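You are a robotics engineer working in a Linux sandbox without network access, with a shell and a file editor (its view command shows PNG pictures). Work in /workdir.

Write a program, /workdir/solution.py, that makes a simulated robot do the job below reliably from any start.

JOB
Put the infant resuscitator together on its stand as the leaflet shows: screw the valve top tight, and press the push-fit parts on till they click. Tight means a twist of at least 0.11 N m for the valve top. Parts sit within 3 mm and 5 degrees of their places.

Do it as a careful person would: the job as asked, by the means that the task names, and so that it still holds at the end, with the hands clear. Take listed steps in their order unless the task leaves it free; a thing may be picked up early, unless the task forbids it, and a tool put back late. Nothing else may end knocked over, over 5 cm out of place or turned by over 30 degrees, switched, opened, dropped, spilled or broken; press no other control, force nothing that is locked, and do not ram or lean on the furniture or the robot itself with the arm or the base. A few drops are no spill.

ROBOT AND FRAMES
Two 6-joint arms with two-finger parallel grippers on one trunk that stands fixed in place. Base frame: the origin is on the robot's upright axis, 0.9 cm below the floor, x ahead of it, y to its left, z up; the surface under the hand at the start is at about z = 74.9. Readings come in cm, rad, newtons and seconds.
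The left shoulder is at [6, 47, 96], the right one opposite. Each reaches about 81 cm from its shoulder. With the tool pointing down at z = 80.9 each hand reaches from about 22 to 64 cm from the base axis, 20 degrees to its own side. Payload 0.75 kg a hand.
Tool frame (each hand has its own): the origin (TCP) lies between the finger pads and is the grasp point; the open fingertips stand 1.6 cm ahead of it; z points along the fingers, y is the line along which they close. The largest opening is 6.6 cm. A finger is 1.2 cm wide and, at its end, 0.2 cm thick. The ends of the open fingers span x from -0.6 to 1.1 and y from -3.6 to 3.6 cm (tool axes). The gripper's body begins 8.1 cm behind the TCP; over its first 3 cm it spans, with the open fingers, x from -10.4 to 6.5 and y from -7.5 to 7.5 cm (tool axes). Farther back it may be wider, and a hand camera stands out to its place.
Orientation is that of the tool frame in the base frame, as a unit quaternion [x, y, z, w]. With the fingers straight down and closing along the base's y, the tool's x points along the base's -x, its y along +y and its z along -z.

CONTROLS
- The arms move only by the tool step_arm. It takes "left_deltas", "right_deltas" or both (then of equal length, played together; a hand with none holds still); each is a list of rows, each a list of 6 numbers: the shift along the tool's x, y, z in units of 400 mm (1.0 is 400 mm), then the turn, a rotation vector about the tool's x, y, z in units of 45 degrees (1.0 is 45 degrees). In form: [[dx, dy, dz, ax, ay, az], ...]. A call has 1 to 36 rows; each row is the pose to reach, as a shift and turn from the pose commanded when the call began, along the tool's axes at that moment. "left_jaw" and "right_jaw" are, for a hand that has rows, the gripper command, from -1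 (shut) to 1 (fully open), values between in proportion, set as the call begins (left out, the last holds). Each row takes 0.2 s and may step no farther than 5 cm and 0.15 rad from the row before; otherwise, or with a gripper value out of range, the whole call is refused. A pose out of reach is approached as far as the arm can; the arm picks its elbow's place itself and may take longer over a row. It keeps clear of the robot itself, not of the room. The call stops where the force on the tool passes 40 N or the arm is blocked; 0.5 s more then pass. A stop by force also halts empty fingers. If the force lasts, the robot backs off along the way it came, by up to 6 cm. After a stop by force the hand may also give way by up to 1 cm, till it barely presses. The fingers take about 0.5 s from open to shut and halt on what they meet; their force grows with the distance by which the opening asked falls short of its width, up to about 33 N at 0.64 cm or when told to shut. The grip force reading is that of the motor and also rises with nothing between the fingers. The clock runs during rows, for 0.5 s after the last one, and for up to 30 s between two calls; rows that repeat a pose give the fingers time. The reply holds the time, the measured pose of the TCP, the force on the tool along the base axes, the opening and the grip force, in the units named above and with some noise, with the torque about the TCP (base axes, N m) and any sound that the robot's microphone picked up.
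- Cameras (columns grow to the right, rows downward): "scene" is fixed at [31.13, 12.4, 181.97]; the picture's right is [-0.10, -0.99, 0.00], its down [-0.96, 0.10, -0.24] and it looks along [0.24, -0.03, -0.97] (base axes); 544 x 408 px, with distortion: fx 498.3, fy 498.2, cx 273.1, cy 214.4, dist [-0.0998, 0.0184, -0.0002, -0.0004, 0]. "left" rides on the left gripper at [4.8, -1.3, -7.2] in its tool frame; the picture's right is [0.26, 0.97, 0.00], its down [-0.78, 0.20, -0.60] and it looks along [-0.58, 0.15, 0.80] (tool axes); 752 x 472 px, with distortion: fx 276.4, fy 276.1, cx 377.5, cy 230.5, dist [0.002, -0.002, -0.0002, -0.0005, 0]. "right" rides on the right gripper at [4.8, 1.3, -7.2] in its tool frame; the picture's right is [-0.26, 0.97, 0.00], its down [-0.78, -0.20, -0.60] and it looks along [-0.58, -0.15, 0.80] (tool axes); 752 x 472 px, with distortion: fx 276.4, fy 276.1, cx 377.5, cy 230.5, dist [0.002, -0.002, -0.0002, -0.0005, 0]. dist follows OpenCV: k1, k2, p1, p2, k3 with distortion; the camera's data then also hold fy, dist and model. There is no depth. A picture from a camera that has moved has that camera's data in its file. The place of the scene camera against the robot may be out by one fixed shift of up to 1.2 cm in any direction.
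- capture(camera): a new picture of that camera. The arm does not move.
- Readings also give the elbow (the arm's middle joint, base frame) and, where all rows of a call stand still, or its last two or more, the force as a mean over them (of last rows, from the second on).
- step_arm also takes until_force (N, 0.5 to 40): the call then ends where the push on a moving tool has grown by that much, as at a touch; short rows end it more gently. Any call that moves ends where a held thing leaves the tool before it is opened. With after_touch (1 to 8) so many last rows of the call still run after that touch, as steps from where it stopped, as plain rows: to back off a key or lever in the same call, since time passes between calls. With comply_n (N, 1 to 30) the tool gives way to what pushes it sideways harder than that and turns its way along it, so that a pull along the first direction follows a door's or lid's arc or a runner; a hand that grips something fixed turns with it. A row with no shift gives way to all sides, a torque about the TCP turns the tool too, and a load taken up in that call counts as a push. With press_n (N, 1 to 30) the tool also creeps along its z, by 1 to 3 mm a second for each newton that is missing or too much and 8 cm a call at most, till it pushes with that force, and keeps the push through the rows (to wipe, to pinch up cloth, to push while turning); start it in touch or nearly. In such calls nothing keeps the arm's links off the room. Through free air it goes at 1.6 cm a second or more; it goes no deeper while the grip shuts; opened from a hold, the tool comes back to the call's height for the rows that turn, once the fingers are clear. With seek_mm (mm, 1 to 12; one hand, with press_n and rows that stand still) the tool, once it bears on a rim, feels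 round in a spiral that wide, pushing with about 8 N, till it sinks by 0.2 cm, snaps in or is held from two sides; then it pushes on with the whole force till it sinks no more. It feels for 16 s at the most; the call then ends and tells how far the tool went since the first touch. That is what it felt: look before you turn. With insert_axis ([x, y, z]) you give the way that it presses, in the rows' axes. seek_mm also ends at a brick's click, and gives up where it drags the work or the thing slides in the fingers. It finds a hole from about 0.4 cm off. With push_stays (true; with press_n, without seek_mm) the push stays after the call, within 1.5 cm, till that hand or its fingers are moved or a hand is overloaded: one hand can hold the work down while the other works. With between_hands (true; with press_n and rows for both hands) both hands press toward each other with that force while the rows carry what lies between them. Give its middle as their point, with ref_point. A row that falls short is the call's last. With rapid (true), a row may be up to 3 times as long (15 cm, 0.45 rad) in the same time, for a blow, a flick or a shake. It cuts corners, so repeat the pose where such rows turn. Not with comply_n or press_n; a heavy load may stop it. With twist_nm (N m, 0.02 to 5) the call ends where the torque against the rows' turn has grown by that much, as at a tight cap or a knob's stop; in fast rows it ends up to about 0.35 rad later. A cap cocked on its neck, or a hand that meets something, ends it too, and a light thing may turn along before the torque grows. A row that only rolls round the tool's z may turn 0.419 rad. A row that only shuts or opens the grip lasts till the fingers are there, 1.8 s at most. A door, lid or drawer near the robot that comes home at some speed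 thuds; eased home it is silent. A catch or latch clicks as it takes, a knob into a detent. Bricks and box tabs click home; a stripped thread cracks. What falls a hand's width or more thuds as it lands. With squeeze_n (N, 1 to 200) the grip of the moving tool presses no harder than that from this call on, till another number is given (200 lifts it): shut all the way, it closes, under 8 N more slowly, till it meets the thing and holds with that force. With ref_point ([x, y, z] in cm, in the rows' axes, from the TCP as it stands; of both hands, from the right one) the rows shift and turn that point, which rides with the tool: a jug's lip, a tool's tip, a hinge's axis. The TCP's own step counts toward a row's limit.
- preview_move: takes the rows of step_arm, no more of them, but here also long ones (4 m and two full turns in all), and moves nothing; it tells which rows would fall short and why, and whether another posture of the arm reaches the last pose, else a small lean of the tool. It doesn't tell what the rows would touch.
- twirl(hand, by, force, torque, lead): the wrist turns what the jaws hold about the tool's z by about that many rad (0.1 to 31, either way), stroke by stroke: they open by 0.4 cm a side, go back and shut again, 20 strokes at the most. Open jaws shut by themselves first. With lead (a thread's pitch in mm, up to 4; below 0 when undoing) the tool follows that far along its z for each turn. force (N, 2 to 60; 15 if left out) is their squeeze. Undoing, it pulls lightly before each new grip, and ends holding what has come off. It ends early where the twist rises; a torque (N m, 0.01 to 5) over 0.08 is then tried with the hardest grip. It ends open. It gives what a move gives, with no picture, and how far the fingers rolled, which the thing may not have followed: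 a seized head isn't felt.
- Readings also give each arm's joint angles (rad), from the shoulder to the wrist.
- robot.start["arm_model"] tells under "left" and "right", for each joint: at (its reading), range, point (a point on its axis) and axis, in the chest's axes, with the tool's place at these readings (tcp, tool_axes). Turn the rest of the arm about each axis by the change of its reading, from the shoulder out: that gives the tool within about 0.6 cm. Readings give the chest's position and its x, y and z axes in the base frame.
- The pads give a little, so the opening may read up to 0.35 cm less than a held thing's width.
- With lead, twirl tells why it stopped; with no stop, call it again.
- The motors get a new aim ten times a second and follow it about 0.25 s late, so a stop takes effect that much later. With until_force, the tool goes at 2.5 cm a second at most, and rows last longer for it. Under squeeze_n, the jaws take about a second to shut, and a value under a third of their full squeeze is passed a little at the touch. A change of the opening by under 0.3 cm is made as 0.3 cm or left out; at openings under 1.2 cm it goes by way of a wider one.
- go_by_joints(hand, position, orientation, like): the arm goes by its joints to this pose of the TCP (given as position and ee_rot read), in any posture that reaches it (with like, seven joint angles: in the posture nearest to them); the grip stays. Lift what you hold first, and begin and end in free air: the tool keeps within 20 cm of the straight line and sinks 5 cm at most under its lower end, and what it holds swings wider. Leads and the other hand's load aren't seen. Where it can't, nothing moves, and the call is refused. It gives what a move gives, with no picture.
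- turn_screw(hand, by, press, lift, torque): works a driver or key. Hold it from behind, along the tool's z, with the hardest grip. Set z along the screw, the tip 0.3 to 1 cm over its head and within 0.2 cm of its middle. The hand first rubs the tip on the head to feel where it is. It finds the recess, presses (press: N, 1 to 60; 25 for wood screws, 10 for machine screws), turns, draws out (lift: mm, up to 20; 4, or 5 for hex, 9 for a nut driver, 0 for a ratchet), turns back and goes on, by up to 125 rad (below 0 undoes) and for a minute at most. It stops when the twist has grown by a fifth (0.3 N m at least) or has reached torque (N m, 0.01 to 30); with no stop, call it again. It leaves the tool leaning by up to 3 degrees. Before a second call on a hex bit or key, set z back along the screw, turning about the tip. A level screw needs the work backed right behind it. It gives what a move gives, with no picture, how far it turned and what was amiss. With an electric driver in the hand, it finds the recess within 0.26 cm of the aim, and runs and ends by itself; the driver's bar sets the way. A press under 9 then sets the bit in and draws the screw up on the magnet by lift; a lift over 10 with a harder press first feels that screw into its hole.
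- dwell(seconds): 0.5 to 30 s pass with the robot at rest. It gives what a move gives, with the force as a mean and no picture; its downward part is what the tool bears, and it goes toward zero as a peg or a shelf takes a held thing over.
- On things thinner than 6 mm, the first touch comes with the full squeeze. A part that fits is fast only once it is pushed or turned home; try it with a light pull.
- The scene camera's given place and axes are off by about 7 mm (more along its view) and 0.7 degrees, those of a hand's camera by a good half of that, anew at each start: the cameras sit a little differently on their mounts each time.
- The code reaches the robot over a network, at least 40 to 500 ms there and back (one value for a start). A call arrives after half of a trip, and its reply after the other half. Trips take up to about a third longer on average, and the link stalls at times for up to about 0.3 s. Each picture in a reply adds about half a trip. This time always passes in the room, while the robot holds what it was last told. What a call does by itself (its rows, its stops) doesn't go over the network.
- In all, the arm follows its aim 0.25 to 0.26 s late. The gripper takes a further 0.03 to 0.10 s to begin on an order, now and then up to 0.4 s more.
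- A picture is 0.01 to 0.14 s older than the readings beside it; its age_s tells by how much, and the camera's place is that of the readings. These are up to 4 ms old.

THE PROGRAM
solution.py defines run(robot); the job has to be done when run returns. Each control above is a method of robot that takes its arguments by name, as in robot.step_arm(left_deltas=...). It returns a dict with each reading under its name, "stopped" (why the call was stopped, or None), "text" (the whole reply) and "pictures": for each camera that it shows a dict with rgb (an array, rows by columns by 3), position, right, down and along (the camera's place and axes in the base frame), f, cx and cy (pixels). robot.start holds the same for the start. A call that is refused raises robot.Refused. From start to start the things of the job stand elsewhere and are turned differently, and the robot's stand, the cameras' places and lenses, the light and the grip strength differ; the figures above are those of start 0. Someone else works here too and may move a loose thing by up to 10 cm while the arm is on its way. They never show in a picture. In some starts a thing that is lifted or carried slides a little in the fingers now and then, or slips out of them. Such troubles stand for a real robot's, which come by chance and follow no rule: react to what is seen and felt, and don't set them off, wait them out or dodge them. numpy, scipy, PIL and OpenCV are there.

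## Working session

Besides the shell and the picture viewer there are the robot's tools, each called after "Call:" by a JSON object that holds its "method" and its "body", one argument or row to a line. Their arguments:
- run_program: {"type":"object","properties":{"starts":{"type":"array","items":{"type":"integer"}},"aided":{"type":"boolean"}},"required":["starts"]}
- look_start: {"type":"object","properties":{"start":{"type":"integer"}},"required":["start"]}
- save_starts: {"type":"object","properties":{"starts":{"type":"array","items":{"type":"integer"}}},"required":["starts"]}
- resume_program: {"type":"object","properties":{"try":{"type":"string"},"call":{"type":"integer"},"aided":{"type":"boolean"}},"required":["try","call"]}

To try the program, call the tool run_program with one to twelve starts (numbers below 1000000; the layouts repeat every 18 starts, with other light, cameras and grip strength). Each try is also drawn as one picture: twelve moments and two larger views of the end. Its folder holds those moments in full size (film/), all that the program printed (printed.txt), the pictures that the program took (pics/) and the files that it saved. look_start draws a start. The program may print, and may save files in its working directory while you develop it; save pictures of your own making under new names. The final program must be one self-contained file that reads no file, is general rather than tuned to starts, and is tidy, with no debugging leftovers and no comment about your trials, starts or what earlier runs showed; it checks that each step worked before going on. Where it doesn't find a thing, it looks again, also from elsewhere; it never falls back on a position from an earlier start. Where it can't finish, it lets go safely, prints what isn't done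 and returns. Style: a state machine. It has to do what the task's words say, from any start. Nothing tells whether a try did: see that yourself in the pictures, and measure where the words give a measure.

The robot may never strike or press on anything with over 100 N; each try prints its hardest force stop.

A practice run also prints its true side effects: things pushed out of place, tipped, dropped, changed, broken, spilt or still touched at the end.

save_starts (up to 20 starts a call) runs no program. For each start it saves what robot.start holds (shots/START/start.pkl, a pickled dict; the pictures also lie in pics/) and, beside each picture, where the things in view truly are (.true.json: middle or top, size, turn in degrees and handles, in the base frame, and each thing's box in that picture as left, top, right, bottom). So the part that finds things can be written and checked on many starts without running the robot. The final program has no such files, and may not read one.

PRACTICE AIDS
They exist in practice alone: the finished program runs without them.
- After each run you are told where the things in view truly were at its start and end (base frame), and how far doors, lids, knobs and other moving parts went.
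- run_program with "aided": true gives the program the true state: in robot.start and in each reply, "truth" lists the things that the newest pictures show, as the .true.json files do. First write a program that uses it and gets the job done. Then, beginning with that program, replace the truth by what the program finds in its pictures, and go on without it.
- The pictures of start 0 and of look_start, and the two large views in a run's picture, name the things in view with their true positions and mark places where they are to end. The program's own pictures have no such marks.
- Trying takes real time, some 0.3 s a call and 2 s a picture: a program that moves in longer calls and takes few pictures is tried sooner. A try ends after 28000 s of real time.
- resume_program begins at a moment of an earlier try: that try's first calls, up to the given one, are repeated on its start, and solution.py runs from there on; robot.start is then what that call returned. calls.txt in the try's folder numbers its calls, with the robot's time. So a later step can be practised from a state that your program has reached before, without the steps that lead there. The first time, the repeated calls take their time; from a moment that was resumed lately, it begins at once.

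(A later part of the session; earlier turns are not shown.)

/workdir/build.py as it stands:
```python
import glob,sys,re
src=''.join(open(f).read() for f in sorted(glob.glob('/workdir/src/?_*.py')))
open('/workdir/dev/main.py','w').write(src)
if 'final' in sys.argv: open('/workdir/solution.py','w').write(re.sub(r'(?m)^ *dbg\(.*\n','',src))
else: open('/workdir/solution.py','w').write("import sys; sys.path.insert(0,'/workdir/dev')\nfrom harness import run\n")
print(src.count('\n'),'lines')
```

Call:
{"method": "run_program", "body": {
  "starts": [200,202,203,205,206,210,211,130,133,140,141,142],
  "aided": true
}}

```text
start 200: the program ran to its end; ended at 1786 s after 841 calls; force stops 0; side effects: none; picture: runs/037_start200/film.png
truly, at the start (base frame, cm): resuscitator stand middle [53.7, -9.6, 76.8], turned 77.0 degrees; intake housing middle [45.1, 15.9, 78.8], turned -129.0 degrees; intake disc middle [46.1, 22.7, 76.4], turned 18.0 degrees; lip valve middle [34.8, -27.3, 76.2], turned 145.0 degrees; membrane ring middle [43.0, -56.8, 75.5], turned 124.0 degrees; resuscitator bag middle [61.7, 24.9, 79.0], turned 163.0 degrees; valve body middle [59.9, 9.9, 77.8], turned 34.0 degrees; valve top middle [38.2, -38.3, 78.3], turned -176.0 degrees; exhaust diverter middle [44.5, -43.4, 76.6], turned 95.0 degrees; face mask middle [28.4, -43.2, 77.0], turned 71.0 degrees; pressure limiter middle [39.4, -50.7, 76.8], turned -73.0 degrees; valve parts tray middle [41.3, -42.4, 75.7], turned -99.0 degrees; bag parts tray middle [53.0, 19.5, 75.7], turned -106.0 degrees; resuscitator leaflet middle [67.0, -44.3, 88.2], turned -102.0 degrees
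truly, at the end (base frame, cm): resuscitator stand middle [37.5, -3.8, 76.8], turned 83.0 degrees; intake housing middle [37.5, -3.8, 79.3], turned -149.0 degrees; resuscitator bag middle [37.5, -3.8, 86.3], turned 106.0 degrees; valve body middle [37.2, -5.8, 93.6], turned -97.0 degrees; valve top middle [37.5, -3.8, 97.1], turned -34.0 degrees; exhaust diverter middle [37.5, -3.2, 96.9], turned -97.0 degrees; face mask middle [37.5, -3.8, 99.7], turned -14.0 degrees; pressure limiter middle [36.9, -8.8, 95.6], turned -132.0 degrees; valve parts tray middle [41.3, -42.4, 75.7], turned -99.0 degrees; resuscitator leaflet middle [67.0, -44.3, 88.2], turned -102.0 degrees; theatre towel middle [47.4, -75.2, 77.2], its own corners [[45.0, -76.7, 75.0], [39.6, -84.3, 78.2], [49.0, -82.9, 78.8], [53.4, -68.8, 75.0]], 19% lying open; bag parts tray middle [53.0, 19.5, 75.7], turned -106.0 degrees
The resuscitator is put together.

start 202: the program ran to its end; ended at 1766 s after 829 calls; force stops 0; side effects: none; picture: runs/037_start202/film.png
truly, at the start (base frame, cm): resuscitator stand middle [52.1, 1.8, 75.4], turned -72.0 degrees; intake housing middle [54.8, 17.6, 76.6], turned 129.0 degrees; intake disc middle [43.6, 24.9, 75.0], turned 149.0 degrees; lip valve middle [57.5, -17.0, 75.7], turned 177.0 degrees; membrane ring middle [60.7, -21.9, 74.9], turned 107.0 degrees; resuscitator bag middle [38.6, 32.0, 77.5], turned -79.0 degrees; valve body middle [55.4, 37.3, 76.4], turned -8.0 degrees; valve top middle [48.2, -28.4, 76.9], turned -80.0 degrees; exhaust diverter middle [61.6, -35.0, 75.2], turned 6.0 degrees; face mask middle [39.0, -16.7, 75.6], turned -5.0 degrees; pressure limiter middle [66.3, -29.6, 74.6], turned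 -79.0 degrees; bag parts tray middle [47.8, 31.3, 74.3], turned -67.0 degrees
truly, at the end (base frame, cm): resuscitator stand middle [38.8, -3.3, 75.4], turned -68.0 degrees; lip valve middle [38.7, -3.3, 94.9], turned 157.0 degrees; resuscitator bag middle [38.7, -3.3, 84.9], turned 106.0 degrees; valve body middle [39.5, -5.2, 92.2], turned -68.0 degrees; valve top middle [38.7, -3.3, 95.7], turned -45.0 degrees; exhaust diverter middle [38.5, -2.8, 95.5], turned -68.0 degrees; face mask middle [38.7, -3.3, 98.3], turned -77.0 degrees; pressure limiter middle [40.6, -8.0, 94.2], turned -176.0 degrees; bag parts tray middle [47.8, 31.3, 74.3], turned -67.0 degrees; valve parts tray middle [53.5, -27.4, 74.3], turned -80.0 degrees
The resuscitator is put together.

start 203: the program ran to its end; ended at 1750 s after 900 calls; force stops 0; side effects: none; picture: runs/037_start203/film.png
truly, at the start (base frame, cm): resuscitator stand middle [50.6, -10.1, 74.8], turned 47.0 degrees; intake housing middle [60.4, 25.3, 76.0], turned 1.0 degrees; intake disc middle [43.6, 20.9, 74.4], turned 97.0 degrees; lip valve middle [52.7, -41.4, 74.3], turned 66.0 degrees; membrane ring middle [26.8, -31.9, 73.6], turned 39.0 degrees; resuscitator bag middle [50.8, 24.4, 80.3], turned -80.0 degrees; valve body middle [55.9, 15.2, 75.8], turned -9.0 degrees; valve top middle [38.4, -24.4, 76.3], turned 109.0 degrees; exhaust diverter middle [44.6, -31.5, 74.7], turned -128.0 degrees; face mask middle [44.0, -50.2, 75.0], turned -117.0 degrees; pressure limiter middle [51.2, -33.6, 74.9], turned -38.0 degrees; valve parts tray middle [41.8, -33.5, 73.7], turned -103.0 degrees; bag parts tray middle [46.6, 19.1, 73.7], turned -80.0 degrees; resuscitator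 leaflet middle [75.6, -33.0, 86.3], turned -93.0 degrees
truly, at the end (base frame, cm): resuscitator stand middle [35.4, -5.2, 74.8], turned 53.0 degrees; lip valve middle [35.3, -5.2, 94.3], turned 115.0 degrees; resuscitator bag middle [35.3, -5.2, 84.3], turned -122.0 degrees; valve body middle [34.1, -6.8, 91.6], turned -129.0 degrees; valve top middle [35.3, -5.3, 95.1], turned 121.0 degrees; exhaust diverter middle [35.7, -4.8, 94.9], turned -126.0 degrees; face mask middle [35.3, -5.3, 97.8], turned -144.0 degrees; pressure limiter middle [32.2, -9.1, 93.6], turned -109.0 degrees; valve parts tray middle [41.8, -33.5, 73.7], turned -103.0 degrees; theatre towel middle [53.8, -68.5, 75.2], its own corners [[51.5, -70.3, 73.1], [47.0, -78.4, 76.2], [56.1, -76.0, 76.8], [59.1, -61.6, 73.1]], 19% lying open; bag parts tray middle [46.6, 19.1, 73.7], turned -80.0 degrees
pick: the left arm was stopped: stopped in row 8 (left hand): the held thing left the tool; the commanded pose is now the measured one
The resuscitator is put together.

start 205: the program ran to its end; ended at 2687 s after 1053 calls; force stops 0; side effects: none; picture: runs/037_start205/film.png
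truly, at the start (base frame, cm): resuscitator stand middle [50.8, 3.3, 75.0], turned -25.0 degrees; intake housing middle [39.9, 26.8, 77.0], turned -101.0 degrees; intake disc middle [28.9, 25.4, 73.8], turned -40.0 degrees; lip valve middle [57.4, -25.8, 75.2], turned 6.0 degrees; membrane ring middle [50.9, -35.2, 74.5], turned -76.0 degrees; resuscitator bag middle [39.0, 35.9, 77.1], turned 145.0 degrees; valve body middle [50.3, 26.6, 76.0], turned -13.0 degrees; valve top middle [49.2, -28.2, 76.5], turned -76.0 degrees; exhaust diverter middle [55.6, -19.3, 74.8], turned -122.0 degrees; face mask middle [43.0, -34.1, 75.2], turned 20.0 degrees; pressure limiter middle [66.2, -21.3, 74.2], turned 113.0 degrees; bag parts tray middle [43.5, 28.6, 73.9], turned -79.0 degrees; valve parts tray middle [54.6, -26.9, 73.9], turned -76.0 degrees
truly, at the end (base frame, cm): resuscitator stand middle [41.7, -4.6, 75.0], turned -32.0 degrees; lip valve middle [41.7, -4.5, 94.4], turned 35.0 degrees; membrane ring middle [53.5, -28.8, 74.5], turned -27.0 degrees; resuscitator bag middle [41.6, -4.5, 84.5], turned 93.0 degrees; valve body middle [40.6, -6.2, 91.8], turned -122.0 degrees; valve top middle [41.6, -4.5, 95.3], turned -42.0 degrees; exhaust diverter middle [55.6, -19.3, 74.8], turned -122.0 degrees; face mask middle [43.0, -34.1, 75.2], turned 20.0 degrees; pressure limiter middle [66.2, -21.3, 74.2], turned 113.0 degrees; theatre towel middle [78.9, -52.5, 75.4], its own corners [[77.4, -55.0, 73.2], [76.2, -64.2, 76.4], [83.8, -58.6, 77.0], [81.2, -44.1, 73.2]], 19% lying open; valve parts tray middle [54.6, -26.9, 73.9], turned -76.0 degrees; bag parts tray middle [43.5, 28.6, 73.9], turned -79.0 degrees
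check: the membrane ring did not stay on
pick: the membrane ring is no longer where it was
pick: the fingers have no good hold on the membrane ring
pick: the fingers have no good hold on the membrane ring
check: the membrane ring did not stay on
check: the membrane ring did not stay on
pick: the membrane ring cannot be taken where it is

start 206: the program ran to its end; ended at 1706 s after 883 calls; force stops 0; side effects: none; picture: runs/037_start206/film.png
truly, at the start (base frame, cm): resuscitator stand middle [50.4, 1.2, 76.8], turned 68.0 degrees; intake housing middle [37.2, 42.6, 78.0], turned 44.0 degrees; intake disc middle [61.8, 20.8, 75.6], turned 177.0 degrees; lip valve middle [41.1, -14.7, 76.2], turned -4.0 degrees; membrane ring middle [43.3, -38.1, 76.3], turned -175.0 degrees; resuscitator bag middle [45.4, 31.5, 78.9], turned -9.0 degrees; valve body middle [51.5, 24.6, 77.8], turned -98.0 degrees; valve top middle [44.3, -31.7, 78.3], turned -82.0 degrees; exhaust diverter middle [51.3, -22.4, 76.6], turned 162.0 degrees; face mask middle [55.3, -40.4, 77.8], turned -123.0 degrees; pressure limiter middle [44.6, -21.6, 76.8], turned 145.0 degrees; bag parts tray middle [48.3, 30.6, 75.7], turned -98.0 degrees; valve parts tray middle [49.8, -30.9, 75.7], turned -82.0 degrees
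truly, at the end (base frame, cm): resuscitator stand middle [40.4, 4.1, 76.8], turned 66.0 degrees; lip valve middle [40.4, 4.0, 96.3], turned -48.0 degrees; resuscitator bag middle [40.3, 4.0, 86.3], turned 130.0 degrees; valve body middle [39.6, 2.1, 93.6], turned -112.0 degrees; valve top middle [40.3, 4.0, 97.1], turned -130.0 degrees; exhaust diverter middle [40.5, 4.5, 96.9], turned -112.0 degrees; face mask middle [40.3, 4.0, 99.7], turned -139.0 degrees; pressure limiter middle [38.4, -0.6, 95.6], turned -142.0 degrees; bag parts tray middle [48.3, 30.6, 75.7], turned -98.0 degrees; valve parts tray middle [49.8, -30.9, 75.7], turned -82.0 degrees; theatre towel middle [65.0, -59.9, 77.2], its own corners [[62.9, -61.9, 75.0], [59.3, -70.5, 78.2], [68.1, -67.0, 78.8], [69.4, -52.4, 75.0]], 19% lying open
approach: the right arm was stopped: out of reach
pick: the membrane ring is no longer where it was
The resuscitator is put together.

start 210: the program ran to its end; ended at 1838 s after 963 calls; force stops 0; side effects: none; picture: runs/037_start210/film.png
truly, at the start (base frame, cm): resuscitator stand middle [41.7, 14.4, 74.9], turned 20.0 degrees; intake housing middle [54.1, 26.7, 76.1], turned 160.0 degrees; intake disc middle [37.7, 46.8, 74.5], turned 50.0 degrees; lip valve middle [55.9, -19.5, 75.1], turned 71.0 degrees; membrane ring middle [50.6, -9.7, 74.4], turned -3.0 degrees; resuscitator bag middle [57.2, 42.5, 76.2], turned -10.0 degrees; valve body middle [29.9, 42.6, 75.9], turned 154.0 degrees; valve top middle [47.9, -17.5, 76.4], turned -167.0 degrees; exhaust diverter middle [61.6, -9.6, 74.7], turned 71.0 degrees; face mask middle [63.9, -25.1, 75.9], turned -158.0 degrees; pressure limiter middle [48.8, -28.2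, 74.9], turned 90.0 degrees; bag parts tray middle [40.7, 38.4, 73.8], turned -85.0 degrees
truly, at the end (base frame, cm): resuscitator stand middle [37.6, 3.3, 74.9], turned 18.0 degrees; lip valve middle [37.6, 3.3, 94.4], turned 90.0 degrees; resuscitator bag middle [37.6, 3.2, 84.4], turned 85.0 degrees; valve top middle [37.6, 3.2, 95.2], turned -145.0 degrees; exhaust diverter middle [37.4, 3.8, 95.0], turned -70.0 degrees; face mask middle [37.6, 3.2, 97.8], turned -118.0 degrees; pressure limiter middle [39.2, -1.5, 93.7], turned -123.0 degrees; bag parts tray middle [40.7, 38.4, 73.8], turned -85.0 degrees
The resuscitator is put together.

start 211: the program ran to its end; ended at 1767 s after 908 calls; force stops 0; side effects: none; picture: runs/037_start211/film.png
truly, at the start (base frame, cm): resuscitator stand middle [57.3, -2.2, 75.0], turned -50.0 degrees; intake housing middle [48.6, 29.6, 77.0], turned 83.0 degrees; intake disc middle [66.4, 23.6, 73.8], turned -14.0 degrees; lip valve middle [56.8, -20.3, 74.5], turned 113.0 degrees; membrane ring middle [53.7, -39.0, 74.6], turned 156.0 degrees; resuscitator bag middle [58.4, 34.0, 77.1], turned 125.0 degrees; valve body middle [49.1, 16.4, 76.0], turned -39.0 degrees; valve top middle [45.5, -33.2, 76.5], turned -96.0 degrees; exhaust diverter middle [58.9, -29.1, 74.9], turned 87.0 degrees; face mask middle [55.2, -48.0, 75.2], turned -144.0 degrees; pressure limiter middle [51.3, -25.3, 75.1], turned -124.0 degrees; valve parts tray middle [51.0, -33.7, 73.9], turned -96.0 degrees; bag parts tray middle [53.2, 25.8, 73.9], turned -77.0 degrees
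truly, at the end (base frame, cm): resuscitator stand middle [44.8, -8.6, 75.0], turned -43.0 degrees; intake housing middle [44.9, -8.7, 77.5], turned -14.0 degrees; resuscitator bag middle [44.9, -8.7, 84.5], turned 103.0 degrees; valve body middle [43.5, -10.2, 91.8], turned -131.0 degrees; valve top middle [44.9, -8.7, 95.3], turned 5.0 degrees; exhaust diverter middle [45.3, -8.2, 95.1], turned -133.0 degrees; face mask middle [44.9, -8.7, 97.9], turned -93.0 degrees; pressure limiter middle [41.6, -12.4, 93.8], turned -100.0 degrees; valve parts tray middle [51.0, -33.7, 73.9], turned -96.0 degrees; bag parts tray middle [53.2, 25.8, 73.9], turned -77.0 degrees
search: the stand is not to be found
The resuscitator is put together.

start 130: the program ran to its end; ended at 1613 s after 831 calls; force stops 0; side effects: none; picture: runs/037_start130/film.png
truly, at the start (base frame, cm): resuscitator stand middle [52.1, 1.8, 75.4], turned -72.0 degrees; intake housing middle [54.8, 17.6, 76.6], turned 129.0 degrees; intake disc middle [43.6, 24.9, 75.0], turned 149.0 degrees; lip valve middle [57.5, -17.0, 75.7], turned 177.0 degrees; membrane ring middle [60.7, -21.9, 74.9], turned 107.0 degrees; resuscitator bag middle [38.6, 32.0, 77.5], turned -79.0 degrees; valve body middle [55.4, 37.3, 76.4], turned -8.0 degrees; valve top middle [48.2, -28.4, 76.9], turned -80.0 degrees; exhaust diverter middle [61.6, -35.0, 75.2], turned 6.0 degrees; face mask middle [39.0, -16.7, 75.6], turned -5.0 degrees; pressure limiter middle [66.3, -29.6, 74.6], turned -79.0 degrees; valve parts tray middle [53.6, -27.4, 74.3], turned -80.0 degrees; bag parts tray middle [47.8, 31.3, 74.3], turned -67.0 degrees
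truly, at the end (base frame, cm): resuscitator stand middle [39.9, -3.5, 75.4], turned -67.0 degrees; lip valve middle [39.9, -3.5, 94.9], turned 168.0 degrees; resuscitator bag middle [39.9, -3.5, 84.9], turned 109.0 degrees; valve top middle [39.9, -3.6, 95.7], turned -45.0 degrees; exhaust diverter middle [39.7, -3.0, 95.5], turned -67.0 degrees; face mask middle [39.9, -3.6, 98.3], turned -82.0 degrees; pressure limiter middle [41.9, -8.1, 94.2], turned -125.0 degrees; bag parts tray middle [47.8, 31.3, 74.3], turned -67.0 degrees; valve parts tray middle [53.6, -27.4, 74.3], turned -80.0 degrees
The resuscitator is put together.

start 133: the program ran to its end; ended at 1755 s after 857 calls; force stops 0; side effects: none; picture: runs/037_start133/film.png
truly, at the start (base frame, cm): resuscitator stand middle [50.8, 3.3, 75.0], turned -25.0 degrees; intake housing middle [39.9, 26.8, 77.0], turned -101.0 degrees; intake disc middle [28.9, 25.4, 73.8], turned -40.0 degrees; lip valve middle [57.4, -25.8, 75.2], turned 6.0 degrees; membrane ring middle [50.9, -35.2, 74.5], turned -76.0 degrees; resuscitator bag middle [39.0, 35.9, 77.1], turned 145.0 degrees; valve body middle [50.3, 26.6, 76.0], turned -13.0 degrees; valve top middle [49.2, -28.2, 76.5], turned -76.0 degrees; exhaust diverter middle [55.6, -19.3, 74.8], turned -122.0 degrees; face mask middle [43.0, -34.1, 75.2], turned 20.0 degrees; pressure limiter middle [66.2, -21.3, 74.2], turned 113.0 degrees; valve parts tray middle [54.6, -26.9, 73.9], turned -76.0 degrees; bag parts tray middle [43.5, 28.6, 73.9], turned -79.0 degrees; resuscitator leaflet middle [76.8, -7.5, 86.4], turned -79.0 degrees
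truly, at the end (base frame, cm): resuscitator stand middle [38.1, 2.6, 75.0], turned -29.0 degrees; intake housing middle [38.1, 2.6, 77.5], turned 148.0 degrees; resuscitator bag middle [38.1, 2.6, 84.5], turned 81.0 degrees; valve body middle [37.0, 0.8, 91.8], turned -121.0 degrees; valve top middle [38.1, 2.6, 95.3], turned -109.0 degrees; exhaust diverter middle [38.4, 3.1, 95.1], turned -122.0 degrees; face mask middle [38.1, 2.6, 97.9], turned -28.0 degrees; pressure limiter middle [35.5, -1.7, 93.8], turned -108.0 degrees; bag parts tray middle [43.5, 28.6, 73.9], turned -79.0 degrees; valve parts tray middle [54.6, -26.9, 73.9], turned -76.0 degrees
pick: the left arm was stopped: stopped in row 8 (left hand): the held thing left the tool; the commanded pose is now the measured one
The resuscitator is put together.

start 140: the program ran to its end; ended at 1924 s after 906 calls; force stops 0; side effects: none; picture: runs/037_start140/film.png
truly, at the start (base frame, cm): resuscitator stand middle [51.3, 8.3, 76.5], turned -147.0 degrees; intake housing middle [38.3, 32.2, 78.5], turned 42.0 degrees; intake disc middle [37.7, 49.0, 76.1], turned -9.0 degrees; lip valve middle [41.6, -8.1, 76.0], turned -170.0 degrees; membrane ring middle [32.8, -29.4, 75.3], turned 21.0 degrees; resuscitator bag middle [49.6, 45.7, 78.6], turned -124.0 degrees; valve body middle [37.5, 41.9, 77.5], turned 63.0 degrees; valve top middle [40.2, -24.0, 78.0], turned -85.0 degrees; exhaust diverter middle [51.9, -14.5, 76.4], turned 145.0 degrees; face mask middle [42.4, -32.0, 77.5], turned -109.0 degrees; pressure limiter middle [59.2, -41.3, 75.8], turned 102.0 degrees; valve parts tray middle [45.7, -23.6, 75.4], turned -85.0 degrees; bag parts tray middle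 [42.6, 38.0, 75.4], turned -97.0 degrees
truly, at the end (base frame, cm): resuscitator stand middle [35.7, 1.5, 76.5], turned -149.0 degrees; lip valve middle [35.7, 1.4, 96.0], turned -142.0 degrees; resuscitator bag middle [35.8, 1.4, 86.0], turned 131.0 degrees; valve top middle [35.8, 1.4, 96.8], turned 16.0 degrees; exhaust diverter middle [35.5, 1.9, 96.6], turned -58.0 degrees; face mask middle [35.8, 1.4, 99.5], turned 12.0 degrees; pressure limiter middle [38.4, -2.8, 95.4], turned -46.0 degrees; bag parts tray middle [42.6, 38.0, 75.4], turned -97.0 degrees; valve parts tray middle [45.7, -23.6, 75.4], turned -85.0 degrees; theatre towel middle [63.0, -52.7, 77.0], its own corners [[61.0, -54.8, 74.8], [57.7, -63.5, 78.0], [66.4, -59.8, 78.5], [67.3, -45.1, 74.8]], 19% lying open
pick: the intake housing is no longer where it was
The resuscitator is put together.

start 141: the program ran to its end; ended at 1820 s after 780 calls; force stops 0; side effects: none; picture: runs/037_start141/film.png
truly, at the start (base frame, cm): resuscitator stand middle [41.9, -2.7, 76.1], turned 179.0 degrees; intake housing middle [63.6, 22.2, 78.1], turned -136.0 degrees; intake disc middle [48.0, 35.8, 75.7], turned -122.0 degrees; lip valve middle [34.5, -30.5, 75.6], turned 95.0 degrees; membrane ring middle [43.3, -39.6, 75.7], turned -23.0 degrees; resuscitator bag middle [56.1, 36.0, 78.3], turned -100.0 degrees; valve body middle [56.0, 21.9, 77.1], turned -29.0 degrees; valve top middle [45.4, -23.8, 77.6], turned 90.0 degrees; exhaust diverter middle [53.9, -23.0, 76.0], turned -86.0 degrees; face mask middle [59.2, -31.2, 77.1], turned -133.0 degrees; pressure limiter middle [49.0, -31.1, 76.2], turned -173.0 degrees; bag parts tray middle [55.3,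 27.8, 75.0], turned -77.0 degrees; valve parts tray middle [50.8, -29.3, 75.0], turned -86.0 degrees
truly, at the end (base frame, cm): resuscitator stand middle [39.7, -3.8, 76.1], turned -180.0 degrees; resuscitator bag middle [39.6, -3.8, 85.6], turned 73.0 degrees; valve top middle [39.6, -3.8, 96.4], turned 114.0 degrees; exhaust diverter middle [39.6, -3.2, 96.2], turned -90.0 degrees; face mask middle [39.6, -3.8, 99.1], turned -104.0 degrees; pressure limiter middle [39.5, -8.8, 94.9], turned -102.0 degrees; valve parts tray middle [50.8, -29.3, 75.0], turned -86.0 degrees; theatre towel middle [62.3, -59.6, 76.5], its own corners [[60.1, -61.5, 74.4], [56.1, -69.9, 77.5], [65.1, -66.9, 78.1], [67.0, -52.3, 74.4]], 19% lying open; bag parts tray middle [55.3, 27.8, 75.0], turned -77.0 degrees
The resuscitator is put together.

start 142: the program ran to its end; ended at 1789 s after 871 calls; force stops 0; side effects: none; picture: runs/037_start142/film.png
truly, at the start (base frame, cm): resuscitator stand middle [50.6, -3.5, 75.6], turned -121.0 degrees; intake housing middle [62.3, 28.4, 76.8], turned 151.0 degrees; intake disc middle [39.3, 29.6, 75.2], turned -77.0 degrees; lip valve middle [41.5, -27.6, 75.9], turned 10.0 degrees; membrane ring middle [48.7, -40.8, 75.1], turned -8.0 degrees; resuscitator bag middle [47.8, 31.3, 77.7], turned -43.0 degrees; valve body middle [45.6, 20.8, 76.6], turned -71.0 degrees; valve top middle [44.7, -34.6, 77.1], turned -84.0 degrees; exhaust diverter middle [53.0, -27.5, 75.4], turned -84.0 degrees; face mask middle [58.7, -47.4, 75.8], turned 128.0 degrees; pressure limiter middle [58.2, -29.3, 75.6], turned -143.0 degrees; valve parts tray middle [50.2, -34.0, 74.5], turned -84.0 degrees; bag parts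 tray middle [44.3, 26.6, 74.5], turned -100.0 degrees
truly, at the end (base frame, cm): resuscitator stand middle [40.4, -4.2, 75.6], turned -120.0 degrees; intake housing middle [40.4, -4.2, 78.1], turned 120.0 degrees; resuscitator bag middle [40.4, -4.2, 85.1], turned 147.0 degrees; valve body middle [39.4, -5.9, 92.4], turned -121.0 degrees; valve top middle [40.4, -4.2, 95.9], turned -134.0 degrees; exhaust diverter middle [40.7, -3.7, 95.7], turned -121.0 degrees; face mask middle [40.4, -4.2, 98.5], turned -179.0 degrees; pressure limiter middle [37.8, -8.5, 94.4], turned -93.0 degrees; valve parts tray middle [50.2, -34.0, 74.5], turned -84.0 degrees; bag parts tray middle [44.3, 26.6, 74.5], turned -100.0 degrees; theatre towel middle [63.6, -64.8, 76.0], its own corners [[61.5, -66.7, 73.9], [57.8, -75.3, 77.0], [66.7, -72.0, 77.6], [68.2, -57.3, 73.9]], 19% lying open
The resuscitator is put together.
```

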